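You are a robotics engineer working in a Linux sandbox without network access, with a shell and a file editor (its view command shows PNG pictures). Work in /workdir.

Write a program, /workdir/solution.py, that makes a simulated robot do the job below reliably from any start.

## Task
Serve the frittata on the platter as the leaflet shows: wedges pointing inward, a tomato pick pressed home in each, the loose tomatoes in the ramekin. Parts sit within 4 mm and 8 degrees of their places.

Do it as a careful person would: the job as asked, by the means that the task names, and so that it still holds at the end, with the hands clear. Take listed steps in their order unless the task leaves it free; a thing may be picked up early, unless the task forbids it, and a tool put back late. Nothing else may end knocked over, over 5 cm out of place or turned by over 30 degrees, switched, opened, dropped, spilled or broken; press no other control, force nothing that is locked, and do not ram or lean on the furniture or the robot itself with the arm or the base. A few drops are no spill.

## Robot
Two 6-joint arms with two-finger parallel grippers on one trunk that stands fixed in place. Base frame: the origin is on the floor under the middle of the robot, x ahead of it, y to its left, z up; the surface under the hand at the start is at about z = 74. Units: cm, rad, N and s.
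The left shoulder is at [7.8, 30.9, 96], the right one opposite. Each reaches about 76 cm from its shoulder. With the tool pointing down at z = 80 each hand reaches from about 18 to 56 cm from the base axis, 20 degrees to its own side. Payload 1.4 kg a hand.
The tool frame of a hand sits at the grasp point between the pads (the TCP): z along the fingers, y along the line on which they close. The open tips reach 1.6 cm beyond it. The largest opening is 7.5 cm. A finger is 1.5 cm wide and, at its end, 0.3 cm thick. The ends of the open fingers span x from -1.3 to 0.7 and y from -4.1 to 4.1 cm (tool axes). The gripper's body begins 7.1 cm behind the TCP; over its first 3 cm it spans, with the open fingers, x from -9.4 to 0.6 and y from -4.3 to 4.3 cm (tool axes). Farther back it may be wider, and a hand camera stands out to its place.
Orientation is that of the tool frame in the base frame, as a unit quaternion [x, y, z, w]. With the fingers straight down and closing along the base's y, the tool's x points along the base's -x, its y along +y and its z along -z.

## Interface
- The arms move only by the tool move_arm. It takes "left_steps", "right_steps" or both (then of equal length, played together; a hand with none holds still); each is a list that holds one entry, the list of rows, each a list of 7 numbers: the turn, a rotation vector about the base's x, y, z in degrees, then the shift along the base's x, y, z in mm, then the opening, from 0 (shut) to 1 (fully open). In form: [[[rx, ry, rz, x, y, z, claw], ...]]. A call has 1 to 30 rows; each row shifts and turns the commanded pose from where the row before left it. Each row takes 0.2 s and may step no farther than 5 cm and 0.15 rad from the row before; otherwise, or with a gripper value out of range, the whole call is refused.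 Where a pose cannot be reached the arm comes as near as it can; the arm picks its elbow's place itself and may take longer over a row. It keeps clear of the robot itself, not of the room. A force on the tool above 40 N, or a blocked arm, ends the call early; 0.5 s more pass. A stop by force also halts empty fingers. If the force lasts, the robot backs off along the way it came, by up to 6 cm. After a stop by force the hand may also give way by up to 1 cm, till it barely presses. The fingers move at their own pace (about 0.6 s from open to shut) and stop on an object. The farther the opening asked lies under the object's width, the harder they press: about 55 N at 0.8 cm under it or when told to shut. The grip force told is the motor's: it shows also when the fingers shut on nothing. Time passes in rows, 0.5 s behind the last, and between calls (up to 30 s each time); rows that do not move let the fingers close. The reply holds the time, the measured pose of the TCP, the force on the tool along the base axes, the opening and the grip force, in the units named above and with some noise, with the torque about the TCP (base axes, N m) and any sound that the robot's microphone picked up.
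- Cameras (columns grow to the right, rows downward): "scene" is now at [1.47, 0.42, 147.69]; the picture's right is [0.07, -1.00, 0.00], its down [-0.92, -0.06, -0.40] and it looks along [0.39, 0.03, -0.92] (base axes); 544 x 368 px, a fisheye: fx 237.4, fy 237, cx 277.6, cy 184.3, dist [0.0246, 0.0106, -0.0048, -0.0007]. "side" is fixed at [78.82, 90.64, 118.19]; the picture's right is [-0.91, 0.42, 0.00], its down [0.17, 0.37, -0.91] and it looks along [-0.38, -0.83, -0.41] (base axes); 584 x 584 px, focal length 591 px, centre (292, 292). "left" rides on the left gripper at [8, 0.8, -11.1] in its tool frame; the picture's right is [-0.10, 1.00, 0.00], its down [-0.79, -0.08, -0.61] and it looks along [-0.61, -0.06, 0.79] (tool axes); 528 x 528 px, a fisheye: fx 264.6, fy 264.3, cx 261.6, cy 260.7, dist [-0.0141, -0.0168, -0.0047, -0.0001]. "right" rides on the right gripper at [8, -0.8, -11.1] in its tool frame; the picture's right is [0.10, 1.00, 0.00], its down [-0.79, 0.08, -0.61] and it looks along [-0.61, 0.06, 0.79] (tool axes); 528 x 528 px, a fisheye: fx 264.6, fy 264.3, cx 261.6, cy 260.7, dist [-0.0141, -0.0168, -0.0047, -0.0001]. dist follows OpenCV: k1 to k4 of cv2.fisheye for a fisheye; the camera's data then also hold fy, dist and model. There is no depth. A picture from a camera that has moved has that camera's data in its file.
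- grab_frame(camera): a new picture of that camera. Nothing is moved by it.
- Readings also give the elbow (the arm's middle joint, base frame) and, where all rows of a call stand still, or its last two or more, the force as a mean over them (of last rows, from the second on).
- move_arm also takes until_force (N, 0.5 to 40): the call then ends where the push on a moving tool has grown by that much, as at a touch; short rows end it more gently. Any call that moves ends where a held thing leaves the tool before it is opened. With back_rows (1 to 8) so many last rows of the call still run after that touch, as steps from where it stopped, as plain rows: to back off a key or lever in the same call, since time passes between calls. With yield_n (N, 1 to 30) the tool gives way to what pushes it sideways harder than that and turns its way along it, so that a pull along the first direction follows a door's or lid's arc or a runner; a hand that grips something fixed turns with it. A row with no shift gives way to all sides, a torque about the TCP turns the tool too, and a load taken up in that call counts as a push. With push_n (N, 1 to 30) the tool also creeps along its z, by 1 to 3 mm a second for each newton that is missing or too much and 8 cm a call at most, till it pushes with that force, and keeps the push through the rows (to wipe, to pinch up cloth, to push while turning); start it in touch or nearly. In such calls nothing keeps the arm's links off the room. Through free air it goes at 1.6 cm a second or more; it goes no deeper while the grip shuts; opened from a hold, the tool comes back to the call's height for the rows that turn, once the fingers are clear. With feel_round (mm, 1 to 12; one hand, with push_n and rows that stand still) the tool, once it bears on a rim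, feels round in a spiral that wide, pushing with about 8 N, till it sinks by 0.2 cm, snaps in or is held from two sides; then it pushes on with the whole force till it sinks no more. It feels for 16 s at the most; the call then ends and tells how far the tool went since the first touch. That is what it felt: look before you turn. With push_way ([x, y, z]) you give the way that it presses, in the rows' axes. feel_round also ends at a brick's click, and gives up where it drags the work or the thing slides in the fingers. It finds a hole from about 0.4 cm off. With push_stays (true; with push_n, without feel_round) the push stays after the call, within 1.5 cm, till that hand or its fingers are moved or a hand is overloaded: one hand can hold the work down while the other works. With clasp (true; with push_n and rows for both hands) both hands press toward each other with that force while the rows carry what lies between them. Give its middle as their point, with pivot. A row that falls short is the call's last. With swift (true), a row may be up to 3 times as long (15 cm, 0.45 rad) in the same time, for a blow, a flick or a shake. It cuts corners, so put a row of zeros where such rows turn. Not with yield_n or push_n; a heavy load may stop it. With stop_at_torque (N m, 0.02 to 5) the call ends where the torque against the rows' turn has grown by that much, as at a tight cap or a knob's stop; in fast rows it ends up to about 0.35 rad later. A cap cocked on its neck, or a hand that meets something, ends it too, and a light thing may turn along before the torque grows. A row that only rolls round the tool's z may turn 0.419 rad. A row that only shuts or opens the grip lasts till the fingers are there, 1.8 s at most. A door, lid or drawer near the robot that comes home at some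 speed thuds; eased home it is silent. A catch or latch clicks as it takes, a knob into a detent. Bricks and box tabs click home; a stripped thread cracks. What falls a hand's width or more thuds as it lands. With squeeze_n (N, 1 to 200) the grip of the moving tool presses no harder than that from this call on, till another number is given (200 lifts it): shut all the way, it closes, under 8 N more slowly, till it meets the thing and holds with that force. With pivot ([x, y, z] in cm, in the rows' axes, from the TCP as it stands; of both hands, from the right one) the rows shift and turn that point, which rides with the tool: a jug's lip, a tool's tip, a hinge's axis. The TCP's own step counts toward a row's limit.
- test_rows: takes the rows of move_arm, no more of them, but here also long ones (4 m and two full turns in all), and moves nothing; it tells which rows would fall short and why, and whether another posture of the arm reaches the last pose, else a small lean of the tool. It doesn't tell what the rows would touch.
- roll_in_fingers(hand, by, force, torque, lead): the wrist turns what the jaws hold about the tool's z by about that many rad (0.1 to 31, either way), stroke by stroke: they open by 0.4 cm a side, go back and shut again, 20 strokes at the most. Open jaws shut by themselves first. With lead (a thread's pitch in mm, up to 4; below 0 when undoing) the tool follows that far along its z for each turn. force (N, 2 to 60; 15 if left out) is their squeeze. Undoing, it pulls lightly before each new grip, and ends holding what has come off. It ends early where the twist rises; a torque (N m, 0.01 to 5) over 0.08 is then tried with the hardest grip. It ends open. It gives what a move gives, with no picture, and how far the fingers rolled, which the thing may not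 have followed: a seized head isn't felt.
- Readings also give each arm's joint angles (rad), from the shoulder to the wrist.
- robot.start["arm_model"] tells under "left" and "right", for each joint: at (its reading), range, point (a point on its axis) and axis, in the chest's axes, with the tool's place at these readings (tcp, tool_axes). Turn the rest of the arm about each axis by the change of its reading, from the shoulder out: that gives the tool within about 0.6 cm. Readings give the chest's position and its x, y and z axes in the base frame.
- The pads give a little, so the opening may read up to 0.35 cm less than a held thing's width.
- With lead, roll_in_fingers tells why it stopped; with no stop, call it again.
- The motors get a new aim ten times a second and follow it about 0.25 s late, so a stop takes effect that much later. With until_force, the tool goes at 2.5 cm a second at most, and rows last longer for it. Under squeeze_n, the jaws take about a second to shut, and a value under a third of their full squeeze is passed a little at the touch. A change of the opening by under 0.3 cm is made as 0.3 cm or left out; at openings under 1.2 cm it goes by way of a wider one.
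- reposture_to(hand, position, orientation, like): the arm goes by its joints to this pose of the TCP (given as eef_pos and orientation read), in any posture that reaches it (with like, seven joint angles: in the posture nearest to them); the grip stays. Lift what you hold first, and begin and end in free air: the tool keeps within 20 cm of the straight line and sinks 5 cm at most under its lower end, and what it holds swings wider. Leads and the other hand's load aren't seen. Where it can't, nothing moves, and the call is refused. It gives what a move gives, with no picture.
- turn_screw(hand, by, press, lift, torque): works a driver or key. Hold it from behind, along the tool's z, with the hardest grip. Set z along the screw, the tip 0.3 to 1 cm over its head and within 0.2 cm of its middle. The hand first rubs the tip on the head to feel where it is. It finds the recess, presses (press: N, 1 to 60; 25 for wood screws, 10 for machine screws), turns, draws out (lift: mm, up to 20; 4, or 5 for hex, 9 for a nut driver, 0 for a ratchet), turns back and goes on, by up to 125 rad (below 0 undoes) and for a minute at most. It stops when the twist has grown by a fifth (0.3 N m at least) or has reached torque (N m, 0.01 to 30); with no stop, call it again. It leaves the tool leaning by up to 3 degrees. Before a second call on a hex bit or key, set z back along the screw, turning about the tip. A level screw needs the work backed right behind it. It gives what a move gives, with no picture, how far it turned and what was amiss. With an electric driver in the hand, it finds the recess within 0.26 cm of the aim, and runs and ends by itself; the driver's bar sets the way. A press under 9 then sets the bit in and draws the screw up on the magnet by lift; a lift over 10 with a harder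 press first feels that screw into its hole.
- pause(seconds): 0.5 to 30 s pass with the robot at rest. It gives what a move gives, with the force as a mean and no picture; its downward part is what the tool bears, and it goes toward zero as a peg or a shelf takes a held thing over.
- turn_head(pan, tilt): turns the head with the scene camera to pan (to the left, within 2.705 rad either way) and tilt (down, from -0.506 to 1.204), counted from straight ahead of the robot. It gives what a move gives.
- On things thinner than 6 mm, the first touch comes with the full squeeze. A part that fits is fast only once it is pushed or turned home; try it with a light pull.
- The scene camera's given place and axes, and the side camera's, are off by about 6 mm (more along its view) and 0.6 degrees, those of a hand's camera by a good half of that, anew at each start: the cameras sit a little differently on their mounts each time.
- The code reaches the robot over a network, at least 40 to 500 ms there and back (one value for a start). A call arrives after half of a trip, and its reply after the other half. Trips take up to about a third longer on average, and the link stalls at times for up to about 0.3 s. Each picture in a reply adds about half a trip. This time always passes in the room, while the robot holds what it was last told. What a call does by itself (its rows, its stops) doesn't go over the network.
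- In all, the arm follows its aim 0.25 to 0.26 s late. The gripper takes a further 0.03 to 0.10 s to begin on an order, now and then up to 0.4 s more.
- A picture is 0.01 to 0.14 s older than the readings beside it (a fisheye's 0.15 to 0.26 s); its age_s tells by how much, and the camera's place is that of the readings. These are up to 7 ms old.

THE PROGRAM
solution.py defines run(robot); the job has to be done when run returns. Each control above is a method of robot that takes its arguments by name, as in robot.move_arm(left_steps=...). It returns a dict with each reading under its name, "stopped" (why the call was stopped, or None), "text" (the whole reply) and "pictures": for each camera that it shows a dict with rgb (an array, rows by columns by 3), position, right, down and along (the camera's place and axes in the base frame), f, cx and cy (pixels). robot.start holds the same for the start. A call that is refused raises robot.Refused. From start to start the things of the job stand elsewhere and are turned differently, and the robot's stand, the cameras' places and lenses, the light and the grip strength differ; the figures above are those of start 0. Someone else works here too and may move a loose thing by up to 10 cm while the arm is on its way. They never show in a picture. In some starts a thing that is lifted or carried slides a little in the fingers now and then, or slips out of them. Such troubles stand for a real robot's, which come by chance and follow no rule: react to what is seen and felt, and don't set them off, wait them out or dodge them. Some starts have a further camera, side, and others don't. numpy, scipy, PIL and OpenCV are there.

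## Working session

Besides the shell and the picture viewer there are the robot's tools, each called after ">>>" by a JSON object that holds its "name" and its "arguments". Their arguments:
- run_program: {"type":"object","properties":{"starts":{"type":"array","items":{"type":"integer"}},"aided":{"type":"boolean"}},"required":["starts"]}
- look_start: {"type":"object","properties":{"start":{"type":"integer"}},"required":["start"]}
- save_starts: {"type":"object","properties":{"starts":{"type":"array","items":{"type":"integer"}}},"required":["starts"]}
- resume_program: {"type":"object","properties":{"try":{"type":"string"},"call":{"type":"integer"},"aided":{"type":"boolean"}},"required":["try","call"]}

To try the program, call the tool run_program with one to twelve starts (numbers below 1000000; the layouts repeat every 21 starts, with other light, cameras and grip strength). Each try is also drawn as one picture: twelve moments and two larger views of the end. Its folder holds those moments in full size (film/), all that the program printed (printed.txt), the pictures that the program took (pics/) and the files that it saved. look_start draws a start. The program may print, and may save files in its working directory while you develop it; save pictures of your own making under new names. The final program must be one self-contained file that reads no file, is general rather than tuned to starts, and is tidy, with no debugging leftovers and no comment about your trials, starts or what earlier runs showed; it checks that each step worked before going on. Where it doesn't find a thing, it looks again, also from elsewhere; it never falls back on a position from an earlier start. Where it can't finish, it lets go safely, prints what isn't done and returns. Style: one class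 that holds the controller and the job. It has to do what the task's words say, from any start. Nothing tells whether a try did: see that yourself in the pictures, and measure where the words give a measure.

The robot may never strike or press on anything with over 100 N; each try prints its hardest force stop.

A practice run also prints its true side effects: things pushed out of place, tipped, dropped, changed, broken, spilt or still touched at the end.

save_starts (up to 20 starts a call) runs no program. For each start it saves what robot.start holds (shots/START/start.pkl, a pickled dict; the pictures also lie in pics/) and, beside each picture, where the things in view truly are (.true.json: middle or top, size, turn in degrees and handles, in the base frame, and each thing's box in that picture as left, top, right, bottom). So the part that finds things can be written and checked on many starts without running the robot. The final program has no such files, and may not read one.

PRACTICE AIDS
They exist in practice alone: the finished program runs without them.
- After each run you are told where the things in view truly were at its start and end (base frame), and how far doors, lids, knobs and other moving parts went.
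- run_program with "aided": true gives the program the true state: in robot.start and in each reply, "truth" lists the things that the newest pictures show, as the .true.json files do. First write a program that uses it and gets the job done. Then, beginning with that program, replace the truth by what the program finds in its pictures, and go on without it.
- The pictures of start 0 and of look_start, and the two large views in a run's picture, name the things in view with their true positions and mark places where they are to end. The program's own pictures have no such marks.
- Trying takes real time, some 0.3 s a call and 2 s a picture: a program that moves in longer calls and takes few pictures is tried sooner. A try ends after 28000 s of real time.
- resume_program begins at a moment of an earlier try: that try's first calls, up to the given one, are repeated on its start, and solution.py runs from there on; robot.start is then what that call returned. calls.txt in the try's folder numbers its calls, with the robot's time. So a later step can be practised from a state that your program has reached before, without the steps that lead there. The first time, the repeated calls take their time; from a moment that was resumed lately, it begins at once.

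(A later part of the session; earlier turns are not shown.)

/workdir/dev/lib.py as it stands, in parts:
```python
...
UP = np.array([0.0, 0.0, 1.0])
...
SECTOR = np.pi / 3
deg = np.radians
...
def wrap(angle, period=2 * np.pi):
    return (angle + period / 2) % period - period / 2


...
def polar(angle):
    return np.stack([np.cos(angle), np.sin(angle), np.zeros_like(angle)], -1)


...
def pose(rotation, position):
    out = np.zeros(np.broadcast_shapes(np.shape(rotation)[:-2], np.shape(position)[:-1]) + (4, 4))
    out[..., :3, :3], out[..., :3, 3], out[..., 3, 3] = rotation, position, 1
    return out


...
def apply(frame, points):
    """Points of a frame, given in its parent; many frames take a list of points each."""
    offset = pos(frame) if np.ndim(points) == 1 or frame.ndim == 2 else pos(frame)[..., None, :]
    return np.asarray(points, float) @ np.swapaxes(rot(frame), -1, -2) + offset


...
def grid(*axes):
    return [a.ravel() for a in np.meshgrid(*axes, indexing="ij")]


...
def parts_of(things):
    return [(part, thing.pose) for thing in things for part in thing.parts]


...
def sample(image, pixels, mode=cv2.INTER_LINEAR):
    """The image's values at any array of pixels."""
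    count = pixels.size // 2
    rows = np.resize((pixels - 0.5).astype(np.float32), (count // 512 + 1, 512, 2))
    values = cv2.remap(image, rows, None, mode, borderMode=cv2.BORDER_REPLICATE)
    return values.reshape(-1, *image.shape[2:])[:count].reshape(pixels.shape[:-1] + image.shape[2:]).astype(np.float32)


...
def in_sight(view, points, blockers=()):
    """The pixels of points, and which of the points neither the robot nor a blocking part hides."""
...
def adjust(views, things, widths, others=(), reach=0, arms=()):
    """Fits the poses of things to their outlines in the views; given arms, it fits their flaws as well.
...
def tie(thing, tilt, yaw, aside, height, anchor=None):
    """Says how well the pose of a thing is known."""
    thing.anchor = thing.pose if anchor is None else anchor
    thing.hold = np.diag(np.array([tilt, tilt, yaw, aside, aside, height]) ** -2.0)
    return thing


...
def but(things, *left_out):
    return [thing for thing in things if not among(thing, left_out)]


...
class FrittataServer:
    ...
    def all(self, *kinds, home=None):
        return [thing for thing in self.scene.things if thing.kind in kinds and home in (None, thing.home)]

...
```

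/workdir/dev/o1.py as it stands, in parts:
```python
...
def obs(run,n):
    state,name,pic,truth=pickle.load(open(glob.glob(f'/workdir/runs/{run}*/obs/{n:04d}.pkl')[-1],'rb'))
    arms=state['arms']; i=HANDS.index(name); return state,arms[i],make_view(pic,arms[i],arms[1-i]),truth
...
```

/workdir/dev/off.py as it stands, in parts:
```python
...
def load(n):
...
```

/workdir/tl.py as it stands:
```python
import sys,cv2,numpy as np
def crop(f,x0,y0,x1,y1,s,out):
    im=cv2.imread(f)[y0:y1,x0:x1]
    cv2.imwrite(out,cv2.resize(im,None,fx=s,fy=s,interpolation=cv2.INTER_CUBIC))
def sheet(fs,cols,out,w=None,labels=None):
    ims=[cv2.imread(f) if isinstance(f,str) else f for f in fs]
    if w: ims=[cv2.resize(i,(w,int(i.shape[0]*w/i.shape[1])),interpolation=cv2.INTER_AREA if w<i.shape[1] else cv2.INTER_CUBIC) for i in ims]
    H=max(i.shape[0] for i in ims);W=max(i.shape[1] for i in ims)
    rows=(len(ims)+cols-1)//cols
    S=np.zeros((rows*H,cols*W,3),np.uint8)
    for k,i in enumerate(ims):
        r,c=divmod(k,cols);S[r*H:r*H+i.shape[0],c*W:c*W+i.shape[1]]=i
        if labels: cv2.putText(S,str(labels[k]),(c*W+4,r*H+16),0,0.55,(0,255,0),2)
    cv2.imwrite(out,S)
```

```bash
cd /workdir; cat dev/wrap_dev.py; cat dev/s10.py; cat lg.sh rs.sh mk.sh; ./lg.sh 031_start8 0 400 190 | grep -v "release\|settle\|fingers\|SET_DOWN\|PARK" | head -120
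```

```text
import pickle, copy, os, json, time, glob, traceback, sys
np.set_printoptions(precision=2, suppress=True, linewidth=220)
DBG = None
def dbg(*a):
    print(*a, file=DBG, flush=True)
class Counting:
    def __init__(s, robot, n): s.r, s.n, s.start, s.Refused, s.truth, s.clock = robot, n, robot.start, robot.Refused, [], 0
    def __getattr__(s, name):
        f = getattr(s.r, name)
        def call(**k):
            r = f(**k); s.n += 1; s.clock = r.get("clock", s.clock)
            if r.get("truth"): s.truth = r["truth"]
            for ln in r["text"].split("\n"):
                if name != "grab_frame" and not ln.startswith(('clock', 'left_', 'right_', 'chest', 'head pan', 'left joints allow', 'right joints allow', 'stops so far')): dbg('   TEXT', s.n, ln[:200])
            return r
        return call
def yawd(T): return round(float(np.degrees(heading(T[:3, 0]))), 1)
class Dev(FrittataServer):
    def say(s, *a): dbg('[%d %.0fs]' % (s.robot.n, s.robot.clock), *a)
    def truth_of(s, t):
        m = [u for u in s.robot.truth if u['name'].split()[-1] == t.kind]
        if not m: return ''
        u = min(m, key=lambda u: norm(np.array(u['centre']) - pos(t.pose)))
        return 'true %s %s/%s' % (u['centre'], u['yaw'], u['tilt'])
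    def overlay(s, view, tag):
        k = 1.5; im = cv2.resize((255 * (view.rgb[..., ::-1] / 255.) ** .75).astype(np.uint8), None, fx=k, fy=k, interpolation=cv2.INTER_CUBIC)
        for t in s.scene.things + [a.load for a in s.arms if a.load]:
            for part in t.parts:
                P, _ = outline(part, apply(inverse(t.pose), pos(view.eye)))
                for p in project(view, apply(t.pose, P))[::2]: cv2.circle(im, tuple(np.int32((p.clip(-999, 2000) * k - .5) * 16)), 12, (255, 255, 0), -1, cv2.LINE_AA, 4)
        os.makedirs('ov', exist_ok=True); cv2.imwrite('ov/%04d_%s.jpg' % (s.robot.n, tag), im)
    def observe(s, arm, focus=(), loose=(), *a):
        before = [t.pose for t in focus]; held = arm.held; s.seen = None
        state = copy.deepcopy(dict(arms=s.arms, things=s.scene.things, focus=focus, loose=loose, platter=s.platter))
        try: return super().observe(arm, focus, loose, *a)
        finally:
            v = s.seen; s.overlay(v, arm.name[0])
            os.makedirs('obs', exist_ok=True); pickle.dump((state, arm.name, s.pic, s.robot.truth), open('obs/%04d.pkl' % s.robot.n, 'wb'))
            s.say('  obs', arm.name[0], 'slack', v.slack * 1e3, *['| %s %s %s d%s m%.2f/%d %s' % (t.kind, pos(t.pose), yawd(t.pose), twist_to(b, t.pose) * [57, 57, 57, 1, 1, 1], t.match, t.due, s.truth_of(t)) for t, b in zip(focus, before)],
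                  *(['| HELD %s at %s d%s m%.2f/%d b%.0f %s' % (pos(arm.held), pos(true_pose(arm) @ arm.held), twist_to(held, arm.held) * [57, 57, 57, 1, 1, 1], arm.load.match, arm.load.due, np.degrees(tip_angle(arm.held)), s.truth_of(arm.load))] if arm.load else []))
    def inspect(s, arm, thing, *a):
        b = thing.pose; s.views = []
        try: super().inspect(arm, thing, *a)
        finally:
            for i, v in enumerate(s.views): s.overlay(v, 'i%d' % i)
            L = inverse(s.platter.pose) @ thing.pose; k = (np.floor(heading(pos(L)) / SECTOR) + .5) * SECTOR
            s.say('  INSPECT', thing.kind, 'd', twist_to(b, thing.pose) * [57, 57, 57, 1, 1, 1], 'm%.2f/%d' % (thing.match, thing.due), 'local', pos(L) @ about(2, k) - [9.08, 0, 2.1] if thing.kind == 'wedge' else pos(L), '%.0f' % np.degrees(wrap(heading(L[:3, 0]) - k)), 'platter', pos(s.platter.pose), yawd(s.platter.pose), 'elev', [round(np.degrees(np.arcsin(unit(pos(v.eye) - pos(thing.pose))[2]))) for v in s.views]); s.views = []
    def sight_pick(s, arm):
        b = arm.held; s.views = []; s.pics = []; state = copy.deepcopy(dict(arms=s.arms, things=s.scene.things))
        try: super().sight_pick(arm)
        finally:
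            arm.load.pose = s.views[0].tool @ arm.held; v = s.views[1]; v.slack = v.arm.slack; v.tool, v.eye = mounted(v, v.arm.flaws)
            for i, v in enumerate(s.views): s.overlay(v, 's%d' % i)
            os.makedirs('two', exist_ok=True); pickle.dump((state, s.pics, s.robot.truth), open('two/%04d.pkl' % s.robot.n, 'wb'))
            s.say('  SIGHT', pos(arm.held), 'b%.0f->%.0f' % tuple(np.degrees([tip_angle(b), tip_angle(arm.held)])), 'y%.2f' % arm.held[1, 2], 'at', pos(arm.load.pose), 'tilt %.0f' % np.degrees(np.arccos(arm.load.pose[2, 2])), s.truth_of(arm.load), 'hs', v.slack * 1e3)
    def line(s, arm, goal, *a, **k):
        super().line(arm, goal, *a, **k)
        if arm.load and arm.load.kind == 'pick': s.say('  line lack', pos(goal @ arm.held) - pos(true_pose(arm) @ arm.held), s.reply[arm.name + '_ft_force'])
    def look(s, arm):
        s.pic = s.robot.grab_frame(camera=arm.name)["pictures"][arm.name]; s.pics = getattr(s, 'pics', [])[-4:] + [s.pic]; s.seen = make_view(s.pic, arm, s.other(arm)); arm.reading = s.seen.reading; s.views = getattr(s, 'views', [])[-4:] + [s.seen]; return s.seen
    def follow(s, arms, paths, touching=False, **k):
        pre = [dict(hand=a.name, n=s.robot.n, q0=a.reading, c0=a.command, w0=a.way, t0=true_angles(a), goal=np.array(p)[-1], rows=len(p), touching=touching) for a, p in zip(arms, paths)]
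        try: super().follow(arms, paths, touching, **k)
        finally:
            with open('follow.pkl', 'ab') as f:
                for a, d in zip(arms, pre): pickle.dump(dict(d, q1=a.reading, c1=a.command, w1=a.way, t1=true_angles(a), F=s.reply[a.name + '_ft_force'], loads=joint_loads(a, a.reading)), f)
    def send(s, arms, commands, **k):
        r = super().send(arms, commands, **k)
        if getattr(s, 'verbose', 0):
            a = arms[0]; J = jacobian(a, a.reading, FINGERTIP); dq = a.command - a.reading
            s.say('   send', a.name[0], apply(true_pose(a), FINGERTIP), 'dq', dq * 1e3, 'F', np.linalg.lstsq(J[:3].T, dq * STIFFNESS, rcond=None)[0], s.reply[a.name + '_ft_force'], a.gap)
        return r
    def settle(s, arm, goal, *a, **k):
        n = s.robot.n; super().settle(arm, goal, *a, **k); p = a[1] if len(a) > 1 else PAD; s.say('  settle', arm.name[0], s.robot.n - n, apply(goal, p) - apply(true_pose(arm), p))
    def fingers(s, arms, gap, squeeze=20):
        super().fingers(arms, gap, squeeze); s.say('  fingers %.1f' % gap, [(a.gap, s.reply[a.name + '_gripper_force']) for a in arms])
    def press(s, arm, force):
        r = super().press(arm, force); s.say('  press', s.reply[arm.name + '_ft_force'], apply(true_pose(arm), pos(arm.held))); return r
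    def take_up(s, g):
        R = rot(g.tool) @ DOWNWARD; bank = np.arcsin(R[2, 1]); yaw = heading(R[:, 1]) - np.pi / 2; m = (about(2, yaw) @ about(0, bank)).T @ R
        s.say('TAKE', g.arm.name, g.thing.kind, pos(g.thing.pose), 'gap %.1f cost %.1f' % (g.gap, g.cost), 'ybt', np.degrees([wrap(yaw), bank, np.arctan2(m[2, 0], m[0, 0])]).round(), 'at', apply(inverse(g.thing.pose) @ g.tool, PAD)); super().take_up(g)
    def choose_release(s, arm, places):
        r = super().choose_release(arm, places); s.say('  release', pos(r.frame), yawd(r.frame), 'gap %.1f cost %.1f' % (r.gap, r.cost)); return r
    def tr(s, tag=''):
        s.robot.grab_frame(camera='scene'); T = s.robot.truth; p = [u for u in T if 'platter' in u['name']][0]; a = np.radians(p['yaw'] + 90); out = []
        for u in T:
            d = np.array(u['centre']) - p['centre']
            if 'wedge' in u['name'] and norm(d[:2]) < 13:
                k = int(np.floor((heading(d) - a) / SECTOR)) % 6; mid = (k + .5) * SECTOR + a; out.append((k, *((d @ about(2, mid))[:2] - [9.08, 0]).round(1).tolist(), round(np.degrees(wrap(np.radians(u['yaw']) - mid)))))
        s.say('TR', tag, p['centre'], p['yaw'], sorted(out))
    def save(s):
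        for a in s.arms: a.seen = None
        d = {k: v for k, v in vars(s).items() if k not in ('robot', 'seen', 'pic', 'reply', 'views', 'pics')}; d['scene'] = Record(things=s.scene.things, field=None, lane=s.scene.lane); d['reply'] = {k: v for k, v in s.reply.items() if k != 'pictures'}
        if getattr(s, 'field_id', None) != id(s.scene.field):
            s.field_id = id(s.scene.field); s.field_file = d['field_file'] = os.path.abspath('field%d.npy' % s.robot.n); np.save(s.field_file, s.scene.field.astype(np.float16))
        os.makedirs('ck', exist_ok=True); pickle.dump((s.robot.n, d), open('ck/%04d.pkl' % s.robot.n, 'wb'))
for name in ('pivot', 'pierce', 'slide_platter', 'shove', 'topple', 'seek', 'survey', 'recover', 'lay_aside', 'set_down', 'park'):
    def make(name):
        def f(s, *a, **k):
            s.say(name.upper()); return getattr(FrittataServer, name)(s, *a, **k)
        return f
    setattr(Dev, name, make(name))
def run(robot):
    global DBG
    DBG = open('dbg.txt', 'w'); cfg = json.load(open('/workdir/dev/cfg.json')); t0 = time.time()
    if robot.start['clock'] > 0.5:
        n, d = pickle.load(open(cfg['resume'], 'rb')); s = Dev.__new__(Dev); vars(s).update(d); s.robot = Counting(robot, n)
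        s.scene.field = np.load(s.field_file).astype(np.float32); s.field_id = id(s.scene.field)
        for t in s.scene.things: t.parts = PIERCED_WEDGE if pierced(t) else SHAPES[t.kind]
        if n == 48: s.scene.lane = np.linspace(pos(s.platter.pose), workplace(s.scene, s.arms, s.platter), 12)
    else:
        s = Dev(Counting(robot, 0)); s.begin(); s.say('found', {k: len(s.all(k)) for k in COUNTS}, pos(s.platter.pose), yawd(s.platter.pose), s.scene.lane[-1])
    import builtins; old = builtins.print
    def both(*a, **k):
        if 'file' not in k: s.say('PRINT', *a)
        old(*a, **k)
    globals()['print'] = both
    try:
        if cfg.get('script'): exec(open(cfg["script"]).read(), dict(globals(), s=s))
        else:
            for i in range(cfg.get('steps', 200)):
                s.save(); s.say('STEP', i, {k: len(s.all(k, home=True)) for k in ORDER}, sum(map(pierced, s.scene.things)), 'real %.0f' % (time.time() - t0))
                if not s.step(): break
                if sum(s.failures.values()) > cfg.get('fails', 99): break
        s.save()
    except Exception:
        dbg(traceback.format_exc()); old(traceback.format_exc()[-700:])
    old('calls', s.robot.n, [len(s.all(k, home=True)) for k in ORDER[:3]], sum(map(pierced, s.scene.things)), 'real %.0f' % (time.time() - t0))
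s.failures['tomato']=PATIENCE
for i in range(40):
    if len(s.all('wedge',home=True))>=2: s.failures['wedge']=PATIENCE
    s.save(); s.say('STEP',i); s.next_step()
    if len(s.all('wedge',home=True))>=2: s.failures['wedge']=PATIENCE
    if not s.step() or s.failures['pick']+s.failures['recovery']>1 or sum(map(pierced,s.scene.things))>1: break
    if s.strays('wedge') or s.all('wedge',home=True): s.tr()
#!/bin/bash
# lg.sh RUN [from call] [to call] [width]
f=$(ls -d /workdir/runs/$1*/dbg.txt | tail -1)
sed 's/slack \[[^]]*\]//; s/  */ /g; s/\[ /[/g; s/ \]/]/g' $f | awk -v a=${2:-0} -v b=${3:-99999} '{ if (match($0,/^\[[0-9]+/)) n=substr($0,2,RLENGTH-1)+0; if (n>=a && n<=b) print }' | cut -c1-${4:-330}
#!/bin/bash
# rs.sh RUN CALL [steps] [fails] [script]
cd /workdir; f=$(ls -d runs/$1*/ck/$(printf %04d $2).pkl); echo "{\"resume\":\"/workdir/$f\",\"steps\":${3:-200},\"fails\":${4:-2},\"script\":\"$5\"}" > dev/cfg.json; cat dev/cfg.json; ./mk.sh dev
#!/bin/bash
# mk.sh [wrapper]: builds lib.py (no run) and solution.py
cd /workdir; cat src/[a-y]_*.py > dev/lib.py
if [ -n "$1" ]; then cat dev/lib.py dev/wrap_$1.py > solution.py; else cat dev/lib.py src/z_run.py > solution.py; fi
python -c "import ast;ast.parse(open('solution.py').read())"; wc -l solution.py
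[0 0s] SURVEY
[48 123s] found {'platter': 1, 'board': 1, 'holder': 1, 'tray': 1, 'ramekin': 1, 'tomato': 4, 'wedge': 6, 'pick': 6} [56.65 1.28 74.01] -0.1 [41.5 1.28 74.]
[48 123s] STEP 0
[48 123s] TAKE right pick [31.52 -5.25 75.19] gap 4.0 cost 1.6 ybt [-15. 0. 0.] at [0. -0. -0.]
[50 158s] obs r | pick [31.46 -5.24 75.19] 88.8 d[11.54 -2.18 -2.8 -0.06 0.02 -0.01] m0.95/60 true [31.4, -5.6, 75.2] -14.0/105
[55 166s] obs r | pick [31.52 -5.13 75.18] 89.6 d[-2.87 -0.48 1.2 0.06 0.11 -0.01] m0.94/48 true [31.4, -5.5, 75.2] -13.0/104
[56 170s] line lack [-0.05 0. 0.07] [0.9, 0.9, -1.0]
[56 170s] LAY_ASIDE
[58 174s] obs r | HELD [0.03 0.03 1.19] at [33.1 -26.01 79.68] d[0.12 0.63 0.8 -0.03 -0.01 0.07] m0.96/48 b107 true [32.9, -26.2, 79.7] -18.0/93
[60 181s] obs r | HELD [-0.01 0.03 1.26] at [32.97 -25.94 79.6] d[0.08 0.44 0.44 -0.04 -0. 0.07] m0.94/48 b107 true [32.8, -26.2, 79.7] 11.0/92
[61 184s] line lack [-0.14 -0.02 -0.03] [-0.6, -1.2, -0.3]
[63 190s] line lack [-0.02 0.05 -0.05] [1.3, -0.9, -0.2]
[66 194s] obs r | pick [33.17 -26.02 75.19] 130.8 d[-0.02 11.98 -0.23 0.15 0.02 -0.01] m0.95/57 true [33.1, -26.3, 75.2] 31.0/102
[66 194s] STEP 1
[66 194s] SLIDE_PLATTER
[68 199s] obs r | platter [56.62 1.2 73.99] -0.1 d[-0.03 -0.08 -0. -0.03 -0.08 -0.02] m0.92/88 true [56.5, 1.0, 74.8] -90.0/0
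 TEXT 78 stopped in row 10 (right hand): the held thing left the tool; the commanded pose is now the measured one
[82 230s] obs r | platter [52.62 0.83 74.] -1.8 d[0.07 -0.04 -1.66 -1.31 -0.37 0.02] m0.99/77 true [52.6, 0.4, 74.8] -92.0/0
[82 230s] PRINT trying again: the hand is not on the rim
[82 230s] STEP 2
[82 230s] RECOVER
[82 230s] SLIDE_PLATTER
[84 233s] obs r | platter [52.66 0.56 73.99] -1.7 d[-0.05 0.05 0.03 0.05 -0.27 -0.01] m1.00/85 true [52.6, 0.4, 74.8] -92.0/0
[101 272s] obs r | platter [42.44 1.36 74.] -10.0 d[0.14 -0.01 -8.17 0.7 0.36 0.01] m0.98/97 true [42.4, 0.9, 74.8] -90.0/0
[101 272s] STEP 3
[101 272s] TAKE right ramekin [65.05 -22.44 73.93] gap 2.6 cost 0.0 ybt [45. -15. 23.] at [-2.69 2.69 2.19]
[103 278s] obs r | ramekin [64.96 -22.25 74.] -0.0 d[-0.15 -0.17 0. -0.09 0.19 0.07] m0.57/81 true [64.9, -22.4, 75.7] -86.0/0
[109 290s] obs r | ramekin [65.16 -21.99 74.03] -0.0 d[0.03 -0.1 -0. 0.2 0.26 0.03] m0.68/63 true [65.1, -22.2, 75.8] -82.0/2
[112 298s] obs r | platter [37.72 -0.63 74.01] -0.4 d[-0.19 -0.09 9.48 -4.72 -1.99 0.01] m0.77/48 true [37.7, -1.1, 74.8] -91.0/0 | HELD [1.12 -3.12 3.95] at [42.19 1.06 78.71] d[1.52 0.79 0
[114 301s] obs r | platter [37.72 -0.63 74.01] -0.4 d[0. 0. 0. 0. 0. 0.] m0.95/62 true [37.7, -1.1, 74.8] -91.0/0 | HELD [1.13 -3.12 3.95] at [37.58 -0.79 79.05] d[0.2 0.26 0.85 0.01 -0. -0.
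[116 305s] obs r | platter [37.72 -0.63 74.01] -0.4 d[0. 0. 0. 0. 0. 0.] m0.96/68 true [37.7, -1.1, 74.8] -91.0/0 | HELD [1.17 -3.19 3.93] at [37.6 -0.97 76.15] d[0.92 -0.39 -1.61 0.04 -0.07
[124 323s] INSPECT ramekin d [0.44 0.03 -0. 0.06 -0.08 0.06] m0.87/168 local [-0.02 -0.01 0.84] 150 platter [37.72 -0.82 74.] -0.7 elev [86, 53]
[124 323s] STEP 4
[124 323s] TAKE right pick [26.74 -15.86 75.23] gap 3.2 cost 4.3 ybt [64. 8. -22.] at [-0.24 -0.02 0.23]
[126 335s] obs r | pick [26.65 -15.82 75.19] -114.8 d[2.36 3.94 -0.94 -0.08 0.04 -0.05] m0.95/64 true [33.1, -26.3, 75.2] 31.0/102
[131 344s] obs r | pick [26.69 -15.84 75.18] -122.4 d[0.66 1.73 -1.02 0.04 -0.02 -0.] m0.92/53 true [33.1, -26.3, 75.2] 31.0/102
[132 347s] line lack [-0.03 -0.06 -0.05] [3.3, 2.2, -1.1]
[132 347s] LAY_ASIDE
[134 350s] obs r | HELD [0.14 0.03 1.33] at [27.3 -19.8 79.76] d[-0.43 -0.29 0.42 -0.03 -0.02 0.05] m0.94/52 b83 true [33.1, -26.3, 75.2] 31.0/102
[135 353s] line lack [-0.02 -0.09 0.05] [-2.6, 0.0, -1.1]
[137 359s] line lack [-0.05 0.02 0.01] [-0.9, 0.4, -1.1]
[140 363s] obs r | pick [27.17 -20.01 75.19] -153.4 d[-3.73 5.15 1.56 0.12 0.01 0.05] m0.90/63 true [33.1, -26.3, 75.2] 31.0/102
[140 363s] STEP 5
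[140 363s] TAKE right pick [39.1 -19.91 75.21] gap 3.2 cost 2.7 ybt [109. 8. 15.] at [-0. 0. 0.3]
[142 370s] obs r | pick [39.04 -19.92 75.19] -104.2 d[-0.12 0.81 0.36 -0.06 -0.02 -0.02] m0.95/60 true [33.1, -26.3, 75.2] 31.0/102
[148 381s] obs r | pick [39.21 -19.87 75.19] -138.2 d[-4.27 11.09 -1.07 0.17 0.06 -0.] m0.94/48 true [33.1, -26.3, 75.2] 31.0/102
[149 384s] line lack [0.02 -0.03 0.02] [0.7, -0.9, -0.5]
[149 384s] LAY_ASIDE
[152 392s] obs r | HELD [0.11 0.04 0.89] at [27.19 17.69 79.29] d[0.06 -0.9 0.2 -0.04 0.01 0.04] m0.92/49 b111 true [33.1, -26.3, 75.2] 31.0/102
[153 396s] line lack [-0.17 -0.15 -0.14] [-1.9, -3.4, -2.2]
[155 401s] line lack [0.06 0.09 -0.08] [0.4, 0.2, -0.3]
[158 405s] obs r | pick [27.1 17.9 75.19] -170.1 d[-1.66 0.19 0.18 0.16 -0.01 -0.04] m0.95/59 true [33.1, -26.3, 75.2] 31.0/102
[158 405s] STEP 6
[158 405s] SLIDE_PLATTER
[161 417s] obs r | platter [37.77 -0.83 74.01] -7.9 d[0.13 -0.03 -7.15 0.05 -0.01 0.01] m1.00/102 true [37.7, -1.1, 74.8] -91.0/0
[172 439s] obs r | platter [41.28 1.15 74.01] -10.4 d[0.02 0. -2.45 0.08 0.08 0.] m1.00/100 true [41.2, 0.9, 74.8] -93.0/0
[172 439s] STEP 7
[172 439s] TAKE left wedge [36.65 25.74 75.28] gap 5.9 cost 0.5 ybt [8. 0. 38.] at [0.77 -0. -0.1]
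[174 446s] obs l | wedge [36.52 25.75 75.32] 7.6 d[-0.04 0.02 0.04 -0.13 0. 0.04] m0.96/100 true [36.4, 25.4, 75.3] 8.0/0
[179 455s] obs l | wedge [36.48 25.81 75.29] 8.2 d[0.02 0.06 0.62 -0.04 0.06 -0.03] m0.93/56 true [36.4, 25.5, 75.3] 8.0/0
[183 465s] obs l | platter [41.28 1.15 74.01] -10.4 d[0. 0. 0. 0. 0. 0.] m0.93/46 true [41.2, 0.9, 74.8] -93.0/0 | HELD [0.72 0.08 0.54] at [48.72 -5.01 80.03] d[-0.36 -0.42 0.5 -0.04 -0.01 
[185 469s] obs l | platter [41.28 1.15 74.01] -10.4 d[0. 0. 0. 0. 0. 0.] m0.87/39 true [41.2, 0.9, 74.8] -93.0/0 | HELD [0.72 0.08 0.54] at [48.44 -4.69 77.38] d[0. 0. 0. 0. 0. 0.] m0.89/35 
[197 501s] INSPECT wedge d [0.65 0.08 -0.02 -0.11 -0.07 -0.03] m0.96/200 local [0.32 -0.05 -0.] 0 platter [41.08 1.23 74.] -10.4 elev [76, 62]
[198 501s] TR [41.2, 0.9, 74.8] -93.0 [(5, 0.1, -1.3, -7)]
[198 501s] STEP 8
[198 501s] TAKE left wedge [48.21 -4.89 76.09] gap 5.9 cost 2.0 ybt [-40. -0. 38.] at [0.84 0. 0.3]
[200 509s] obs l | wedge [48.28 -4.92 76.09] -39.5 d[-0.01 -0.01 0.57 0.07 -0.03 -0.] m0.90/78 true [48.2, -5.2, 76.1] -40.0/0
[208 526s] obs l | wedge [48.74 -4.8 76.1] -36.1 d[-0.01 -0.02 3.39 0.46 0.12 0.01] m0.50/34 true [48.2, -5.2, 76.1] -40.0/0
[211 532s] obs l | platter [41.08 1.23 74.] -10.4 d[0. 0. 0. 0. 0. 0.] m0.85/41 true [41.2, 0.9, 74.8] -93.0/0 | HELD [0.85 0.5 0.86] at [48.19 -4.47 77.2] d[0. 0. 0. 0. 0. 0.] m0.70/40 b38 
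[220 554s] INSPECT wedge d [0.04 -0.21 -3.93 -0.59 -0.27 -0.01] m0.85/200 local [-0.14 -0.52 0.02] -4 platter [41.02 1.26 73.99] -10.3 elev [76, 63]
[221 554s] TR [41.2, 0.9, 74.8] -93.0 [(5, -0.5, -1.7, -11)]
[221 554s] STEP 9
[221 554s] TAKE left wedge [47.51 -4.92 76.12] gap 5.9 cost 3.5 ybt [-44. -0. 38.] at [0.84 0. 0.3]
[223 562s] obs l | wedge [47.47 -4.85 76.1] -43.9 d[-0. -0.01 0.32 -0.04 0.07 -0.02] m0.84/73 true [47.5, -5.2, 76.1] -44.0/0
[228 571s] obs l | wedge [47.47 -4.85 76.1] -43.9 d[0. 0. 0. 0. 0. 0.] m0.35/20 true [47.5, -5.1, 76.1] -44.0/0
[228 571s] PRINT trying again: the wedge is not where it was
[228 571s] STEP 10
[228 571s] RECOVER
[230 576s] SEEK
[237 597s] TAKE left wedge [49.45 30.52 76.55] gap 5.9 cost 0.5 ybt [9. 0. 38.] at [0.84 0. 0.3]
[239 605s] obs l | wedge [49.35 30.51 76.53] 8.6 d[-0.03 0.15 -0.3 -0.09 -0.01 -0.01] m0.98/100 true [49.3, 30.2, 76.5] 9.0/0
[245 617s] obs l | wedge [49.36 30.47 76.5] 8.7 d[-0.01 0.03 0.03 0.01 -0.04 -0.03] m0.85/61 true [49.3, 30.2, 76.5] 9.0/0
[249 630s] obs l | platter [41.02 1.26 73.99] -10.3 d[0. 0. 0. 0. 0. 0.] m0.85/46 true [41.2, 0.9, 74.8] -93.0/0 | HELD [1.1 0.31 0.7] at [48.32 -4.77 79.94] d[4.54 -2.12 2.91 0.1 0.2 0.05] 
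[251 633s] obs l | platter [41.02 1.26 73.99] -10.3 d[0. 0. 0. 0. 0. 0.] m0.86/44 true [41.2, 0.9, 74.8] -93.0/0 | HELD [1.03 0.3 0.68] at [48.62 -5.25 78.52] d[3.04 -1.47 1.3 -0.07 -0.01 -0
 TEXT 253 stopped in row 6 (left hand): the held thing left the tool; the commanded pose is now the measured one
[253 638s] PRINT trying again: stopped in row 6 (left hand): the held thing left the tool; the commanded pose is now the measured one
[253 638s] STEP 11
[253 638s] RECOVER
[254 640s] SEEK
[261 660s] TAKE left wedge [64.26 26.07 76.48] gap 5.9 cost 0.7 ybt [-44. -0. 38.] at [0.84 -0. 0.3]
[263 669s] obs l | wedge [64.19 26.11 76.51] -44.2 d[0.05 -0.03 0.29 -0.06 0.04 0.04] m0.96/100 true [64.1, 25.8, 76.5] -44.0/0
[270 684s] obs l | wedge [64.32 26.16 76.52] -43.8 d[-0.05 -0.06 0.4 0.13 0.05 0.01] m1.00/64 true [64.2, 25.9, 76.5] -43.0/0
 TEXT 273 stopped in row 16 (left hand): the held thing left the tool; the commanded pose is now the measured one
[273 696s] PRINT trying again: stopped in row 16 (left hand): the held thing left the tool; the commanded pose is now the measured one
[273 696s] STEP 12
[273 696s] RECOVER
[274 697s] SEEK
[282 721s] TAKE left wedge [48.24 38.39 76.52] gap 5.9 cost 0.5 ybt [9. 0. 38.] at [0.84 0. 0.3]
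[284 729s] obs l | wedge [48.13 38.44 76.54] 8.6 d[-0.23 0.03 -0.76 -0.12 0.05 0.01] m1.00/100 true [48.0, 38.1, 76.5] 9.0/0
[289 738s] obs l | wedge [48.13 38.57 76.5] 9.4 d[-0. 0.01 0.71 0.01 0.13 -0.03] m0.93/61 true [48.0, 38.2, 76.5] 10.0/0
[293 751s] obs l | platter [41.02 1.26 73.99] -10.3 d[0. 0. 0. 0. 0. 0.] m0.65/46 true [41.2, 0.9, 74.8] -93.0/0 | HELD [0.94 0.1 0.82] at [49.46 -4.88 81.22] d[0. 0. 0. 0. 0. 0.] m0.42/60 b
[295 754s] obs l | platter [41.02 1.26 73.99] -10.3 d[0. 0. 0. 0. 0. 0.] m0.70/44 true [41.2, 0.9, 74.8] -93.0/0 | HELD [0.94 0.1 0.82] at [50.53 -6.68 80.62] d[0. 0. 0. 0. 0. 0.] m0.28/57 b
[308 788s] INSPECT wedge d [4.16 5.84 -3.79 -0.7 0.76 -0.11] m0.51/198 local [-0.14 1.06 1.08] -3 platter [40.94 1.15 73.99] -10.3 elev [59, 69]
[309 788s] TR [41.1, 0.9, 74.8] -93.0 [(5, -0.5, -3.0, -14), (5, -0.5, -0.0, -1)]
[309 788s] STEP 13
[309 788s] TAKE left wedge [48.45 -3.81 77.17] gap 5.9 cost 2.0 ybt [-43. 0. 33.] at [0.77 0. -0.1]
[311 795s] obs l | wedge [48.45 -3.81 77.17] -43.1 d[0. 0. 0. 0. 0. 0.] m0.40/98 true [48.3, -3.8, 76.2] -34.0/90
[311 795s] PRINT trying again: the wedge is not where it was
[311 795s] STEP 14
[311 795s] RECOVER
[311 795s] SEEK
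[319 818s] TAKE left wedge [57.02 -2.95 76.37] gap 5.5 cost 2.0 ybt [-22. -4. 35.] at [0.11 -0. -0.1]
[322 832s] obs l | wedge [56.77 -2.98 76.35] -10.0 d[0.93 1.41 0.53 -0.26 -0.03 -0.02] m0.95/99 true [56.8, -3.3, 76.5] -10.0/16
[328 844s] obs l | wedge [56.77 -3.06 76.32] -10.7 d[2.09 0.38 -1.31 0.01 -0.07 -0.03] m0.97/68 true [56.8, -3.5, 76.5] -10.0/16
 TEXT 330 stopped in row 12 (left hand): the held thing left the tool; the commanded pose is now the measured one
[330 851s] PRINT trying again: stopped in row 12 (left hand): the held thing left the tool; the commanded pose is now the measured one
[330 851s] STEP 15
[330 851s] RECOVER
[331 852s] SEEK
[338 876s] TAKE left wedge [66.38 37.22 76.47] gap 5.9 cost 2.4 ybt [27. 0. 38.] at [-0.06 0. 0.3]
```

```bash
cd /workdir; cat ov.py; python ov.py 031_start8 101 161 197 n=2 w=700; cat dev/o1.py
```

```text
import sys,glob,cv2
from tl import sheet
run=sorted(glob.glob('runs/%s*'%sys.argv[1]))[-1]; o=dict(x.split('=') for x in sys.argv[2:] if '=' in x); ns=[int(x) for x in sys.argv[2:] if '=' not in x]
fs=[f for n in ns for f in glob.glob(run+'/ov/%04d_*'%n)]; x0,y0,x1,y1=eval(o.get('c','(100,40,700,640)'))
sheet([cv2.imread(f)[y0:y1,x0:x1] for f in fs],int(o.get('n',3)),'v/a.png',w=int(o.get('w',500)),labels=[f.split('/')[-1][:-4] for f in fs])
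from off import *
def obs(run,n):
    state,name,pic,truth=pickle.load(open(glob.glob(f'/workdir/runs/{run}*/obs/{n:04d}.pkl')[-1],'rb'))
    arms=state['arms']; i=HANDS.index(name); return state,arms[i],make_view(pic,arms[i],arms[1-i]),truth
if __name__=='__main__':
    vs=[]
    for n in (58,60,68,91,101,109,131,140,159,161,167):
        st,arm,v,_=obs('015',n); pl=[t for t in st['things'] if t.kind=='platter']; pl[0].pose=pose(np.eye(3),[56.5,.55,74]); tie(pl[0],1e-4,1e-4,1e-3,1e-3); adjust([v],pl,(3,1.5,1),arms=[arm]); vs.append(v)
    ims=[]
    for z in (0.2,0.4,0.6,0.8,1.0,1.2):
        P=np.stack(np.meshgrid(np.arange(57,42,-.03),np.arange(8,-7,-.03),[TABLE+z],indexing='ij'),-1)[:,:,0]; S=0;W=1e-9
        for v in vs:
            px,seen=in_sight(v,P); c=sample(v.rgb,px); seen&=c[...,0]>c[...,2]; S=S+seen[...,None]*c; W=W+seen[...,None]
        ims.append(np.clip((S/W)[...,::-1]*2.2-170,0,255).astype(np.uint8))
    sheet(ims,3,'/workdir/v/a.png',w=500,labels=[.2,.4,.6,.8,1,1.2])
```

View /workdir/v/a.png

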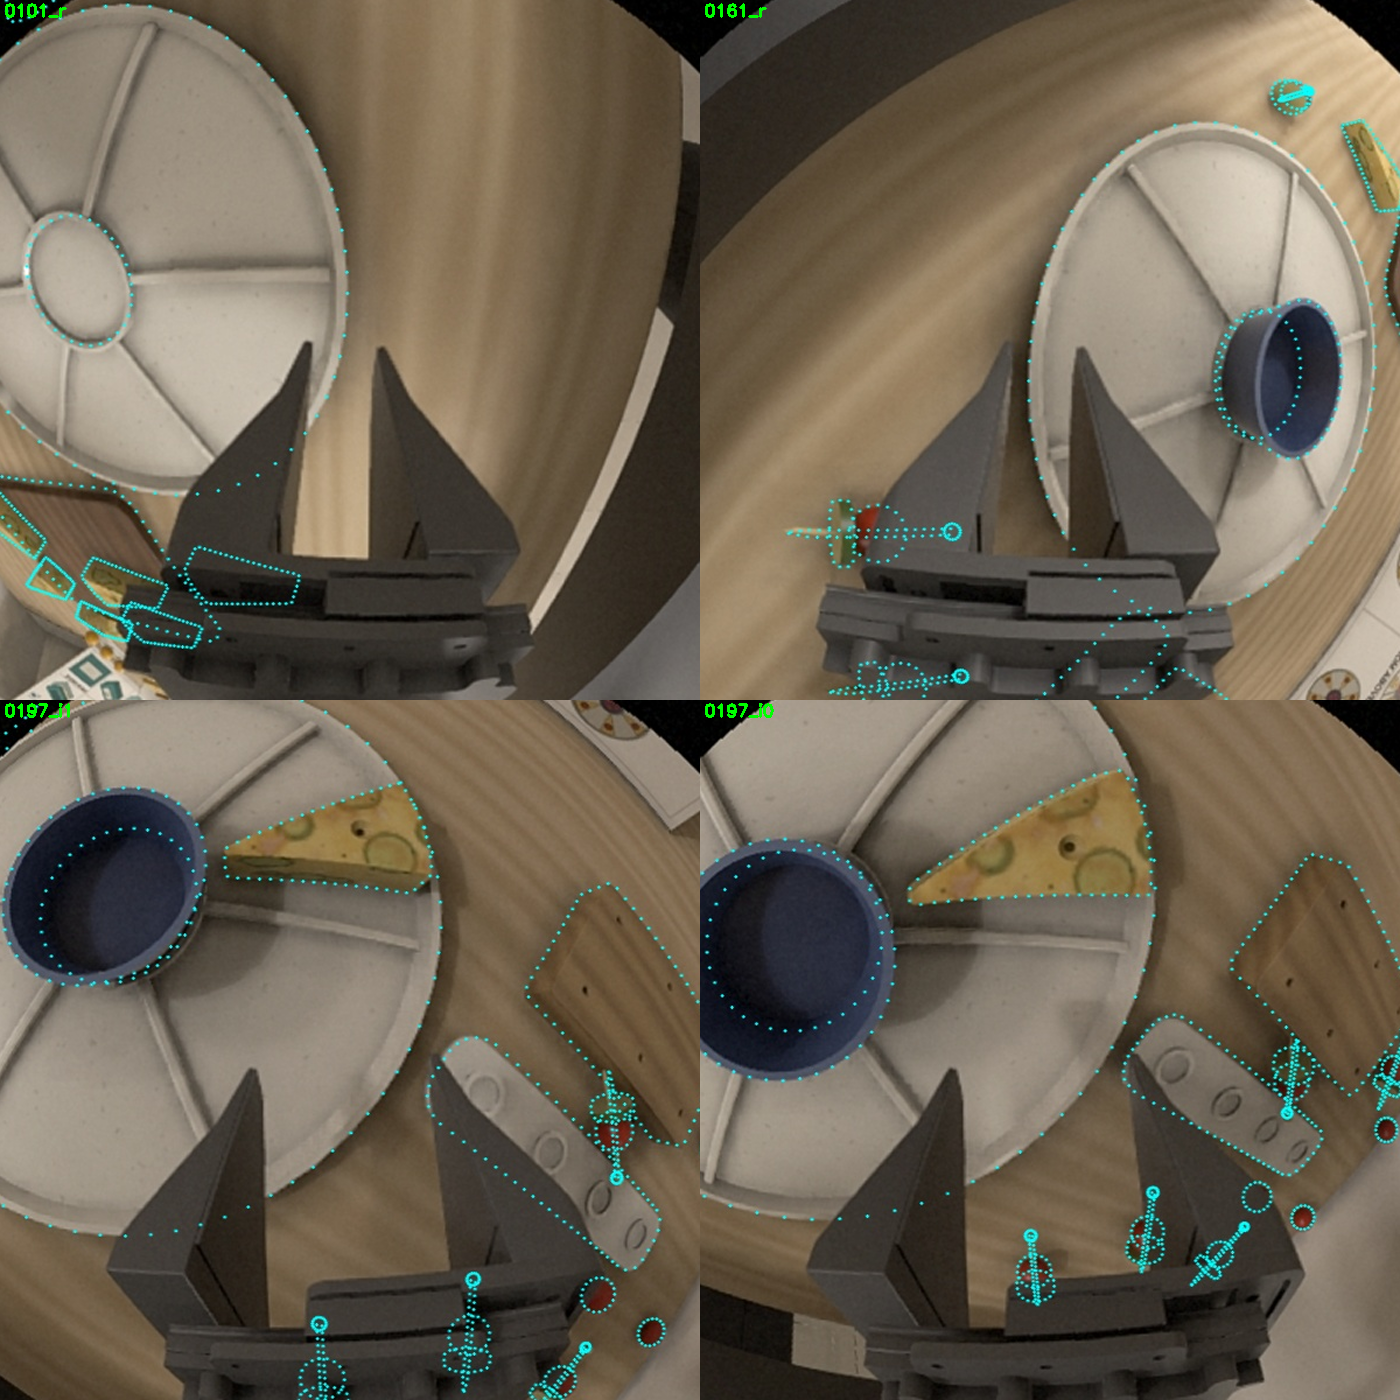

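```bash
cd /workdir/dev; cat off.py | head -40; cat > r1.py <<'E'
from o1 import *
import lib
def curve(views, platter, others, span=31):
    turns = deg(np.arange(-span, span + 0.1, 0.5))
    rib, radius = grid(np.arange(6) * SECTOR, np.arange(6.0, 13.5))
    tops, aside = radius[:, None] * polar(turns[:, None] + rib) + 1.2 * UP, 0.4 * polar(turns[:, None] + rib + np.pi / 2)
    contrast = 0
    for view in views:
        pixels, seen = in_sight(view, apply(platter.pose, np.array([tops, tops + aside, tops - aside])), parts_of(others))
        middle, left, right = sample(view.colour, pixels)[..., 2]
        contrast += (np.clip(2 * np.minimum(middle - left, middle - right), -0.1, 0.4) * seen.all(0)).sum(1)
    return np.degrees(turns), contrast
for run in ('031_start8','031_start18','030'):
  for f in sorted(glob.glob(f'/workdir/runs/{run}*/obs/*.pkl')):
    n=int(f[-8:-4]); st=pickle.load(open(f,'rb'))[0]
    if not any(t.kind=='platter' for t in st['focus']) or n>330: continue
    st,arm,v,T=obs(f.split('/')[3],n); pl=st['platter']; p=[u for u in T if 'platter' in u['name']]
    if not p: continue
    p=p[0]; pl.pose=pose(np.eye(3),[p['centre'][0],p['centre'][1]+.3,74]); oth=but(st['things'],pl)
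    adjust([v],[tie(pl,.002,.001,2,.03)],(5,2.5,1.2),oth,10)
    a,c=curve([v],pl,oth); i=c.argmax(); far=np.abs(wrap(a-a[i],60))>4
    print(f.split('/')[3],n,'true',p['yaw']+90,'found',a[i],'%.1f'%c[i],'second %.1f'%c[far].max())
E
python r1.py
```

```text
import sys,glob,pickle,json,time,copy; sys.path.insert(0,'/workdir'); sys.path.insert(0,'/workdir/dev')
from lib import *
from tl import sheet
np.set_printoptions(precision=2,suppress=True,linewidth=200)
def load(n):
    f=sorted(glob.glob(f'/workdir/runs/01[2-5]_start{n}/log.pkl'))[-1]; D=pickle.load(open(f,'rb'))
    arms=[read_arm(D['start'],h) for h in HANDS]; views=[]; truth=[]
    for d in D['log']:
        for a,st in zip(arms,d['arms']): vars(a).update({k:st[k] for k in('seat','reading','way','gap')})
        i=HANDS.index(d['hand']); views.append(make_view(d['pic'],arms[i],arms[1-i])); truth+=d.get('truth') or []
    for f in glob.glob(f'/workdir/shots/{n}/pics/*.true.json'): truth+=json.load(open(f))['things']
    T=[]
    for t in truth:
        if not any(norm(np.array(t['centre'])-u['centre'])<1 and t['name']==u['name'] for u in T): T.append(t)
    return D,arms,views,T
def gam(rgb): return (255*(np.clip(rgb[...,::-1],0,255)/255.)**.75).astype(np.uint8)
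def ortho(views,z=0,res=.15,med=True,box=(16,90,-64,70)):
    P=np.stack(np.meshgrid(np.arange(box[1],box[0],-res),np.arange(box[3],box[2],-res),[TABLE+z],indexing='ij'),-1)[:,:,0]; S=0;W=1e-9
    for v in views:
        px,seen=in_sight(v,P); d=P-pos(v.eye); w=(seen*(-d[...,2]/norm(d)**3*1e3)**2)[...,None]; S=S+w*sample(v.rgb,px); W=W+w
    return gam(S/W)
def draw(v,things=(),sight=(),k=2,mask=True):
    im=cv2.resize(gam(v.rgb),None,fx=k,fy=k,interpolation=cv2.INTER_CUBIC)
    if mask:
        m=cv2.resize((v.depth<1e3).astype(np.uint8),im.shape[1::-1],interpolation=0); im[cv2.morphologyEx(m,cv2.MORPH_GRADIENT,np.ones((2,2)))>0]=(255,0,255)
    for part,T in parts_of(things):
        P,_=outline(part,apply(inverse(T),pos(v.eye))); cv2.polylines(im,[np.int32((project(v,apply(T,P)).clip(-2000,2000)*k-.5)*16)],True,(255,255,0),1,cv2.LINE_AA,4)
    for *_,s in sight:
        if s.view is v:
            for g,st,e in zip(s.pixels,s.strength,misses(s)[0]): cv2.circle(im,tuple(np.int32((g*k-.5)*16)),20,(0,255,0) if st>.08 and abs(e)<1.2 else (0,0,255),-1,cv2.LINE_AA,4)
    return im

def topview(views,things,z=1.9,res=.12,box=(16,86,-60,56)):
    im=ortho(views,z,res,box=box)
    for t in things:
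        for part in SHAPES[t.kind]:
            P=apply(t.pose,part.points); uv=np.c_[(box[3]-P[:,1]),(box[1]-P[:,0])]/res; cv2.polylines(im,[cv2.convexHull(np.int32(uv*16))],True,(255,255,0) if t.pose[2,2]>.98 or t.kind!='wedge' else (0,0,255),1,cv2.LINE_AA,4)
        cv2.putText(im,'%.2f'%t.match,(int((box[3]-t.pose[1,3])/res)+8,int((box[1]-t.pose[0,3])/res)-8),0,.4,(255,0,0),1,cv2.LINE_AA)
    return im
031_start8 68 true 0.0 found 0.0 6.1 second -0.3
031_start8 82 true -2.0 found -2.0 6.8 second -0.2
031_start8 84 true -2.0 found -1.5000000000000002 7.7 second -0.3
031_start8 101 true 0.0 found 0.0 3.1 second -0.3
031_start8 112 true -1.0 found -0.5 6.4 second -0.4
031_start8 114 true -1.0 found -0.5 4.4 second -0.7
031_start8 116 true -1.0 found 0.0 4.3 second -0.6
031_start8 161 true -1.0 found -1.5000000000000002 0.3 second -0.4
031_start8 172 true -3.0 found -3.5 1.1 second -0.1
031_start8 183 true -3.0 found -1.0 1.7 second 0.1
031_start8 185 true -3.0 found -4.0 0.8 second 0.1
031_start8 211 true -3.0 found -3.0000000000000004 1.4 second 0.4
031_start8 249 true -3.0 found -3.0000000000000004 1.4 second -0.0
031_start8 251 true -3.0 found -1.5000000000000002 3.5 second 0.8
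031_start8 293 true -3.0 found -1.0 2.1 second 0.6
031_start8 295 true -3.0 found -2.5 2.2 second 1.1
030_start8 67 true 0.0 found 0.5 5.3 second -0.2
030_start8 85 true -1.0 found -1.0 2.8 second -0.4
030_start8 136 true -1.0 found -0.5 5.9 second -0.3
030_start8 148 true 3.0 found 3.5 4.9 second -0.2
030_start8 159 true 3.0 found 2.5 0.9 second -0.5
030_start8 161 true 3.0 found 3.5 0.6 second -0.4
030_start8 182 true 3.0 found 3.0000000000000004 5.7 second -0.5
030_start8 204 true 3.0 found 4.5 2.3 second -0.0
030_start8 206 true 3.0 found 5.0 1.3 second 0.0
030_start8 228 true 3.0 found 2.5 1.6 second 0.1
030_start8 230 true 3.0 found 2.0 1.1 second 0.3
030_start8 253 true 3.0 found 2.5 3.8 second 0.3
030_start8 255 true 3.0 found 3.5 1.3 second 0.6
030_start8 277 true 3.0 found 1.0 1.9 second 0.1
030_start8 279 true 3.0 found 0.0 1.2 second 0.4
030_start8 305 true 3.0 found 3.0000000000000004 2.7 second 0.0
030_start8 307 true 3.0 found 3.5 1.0 second -0.1
```

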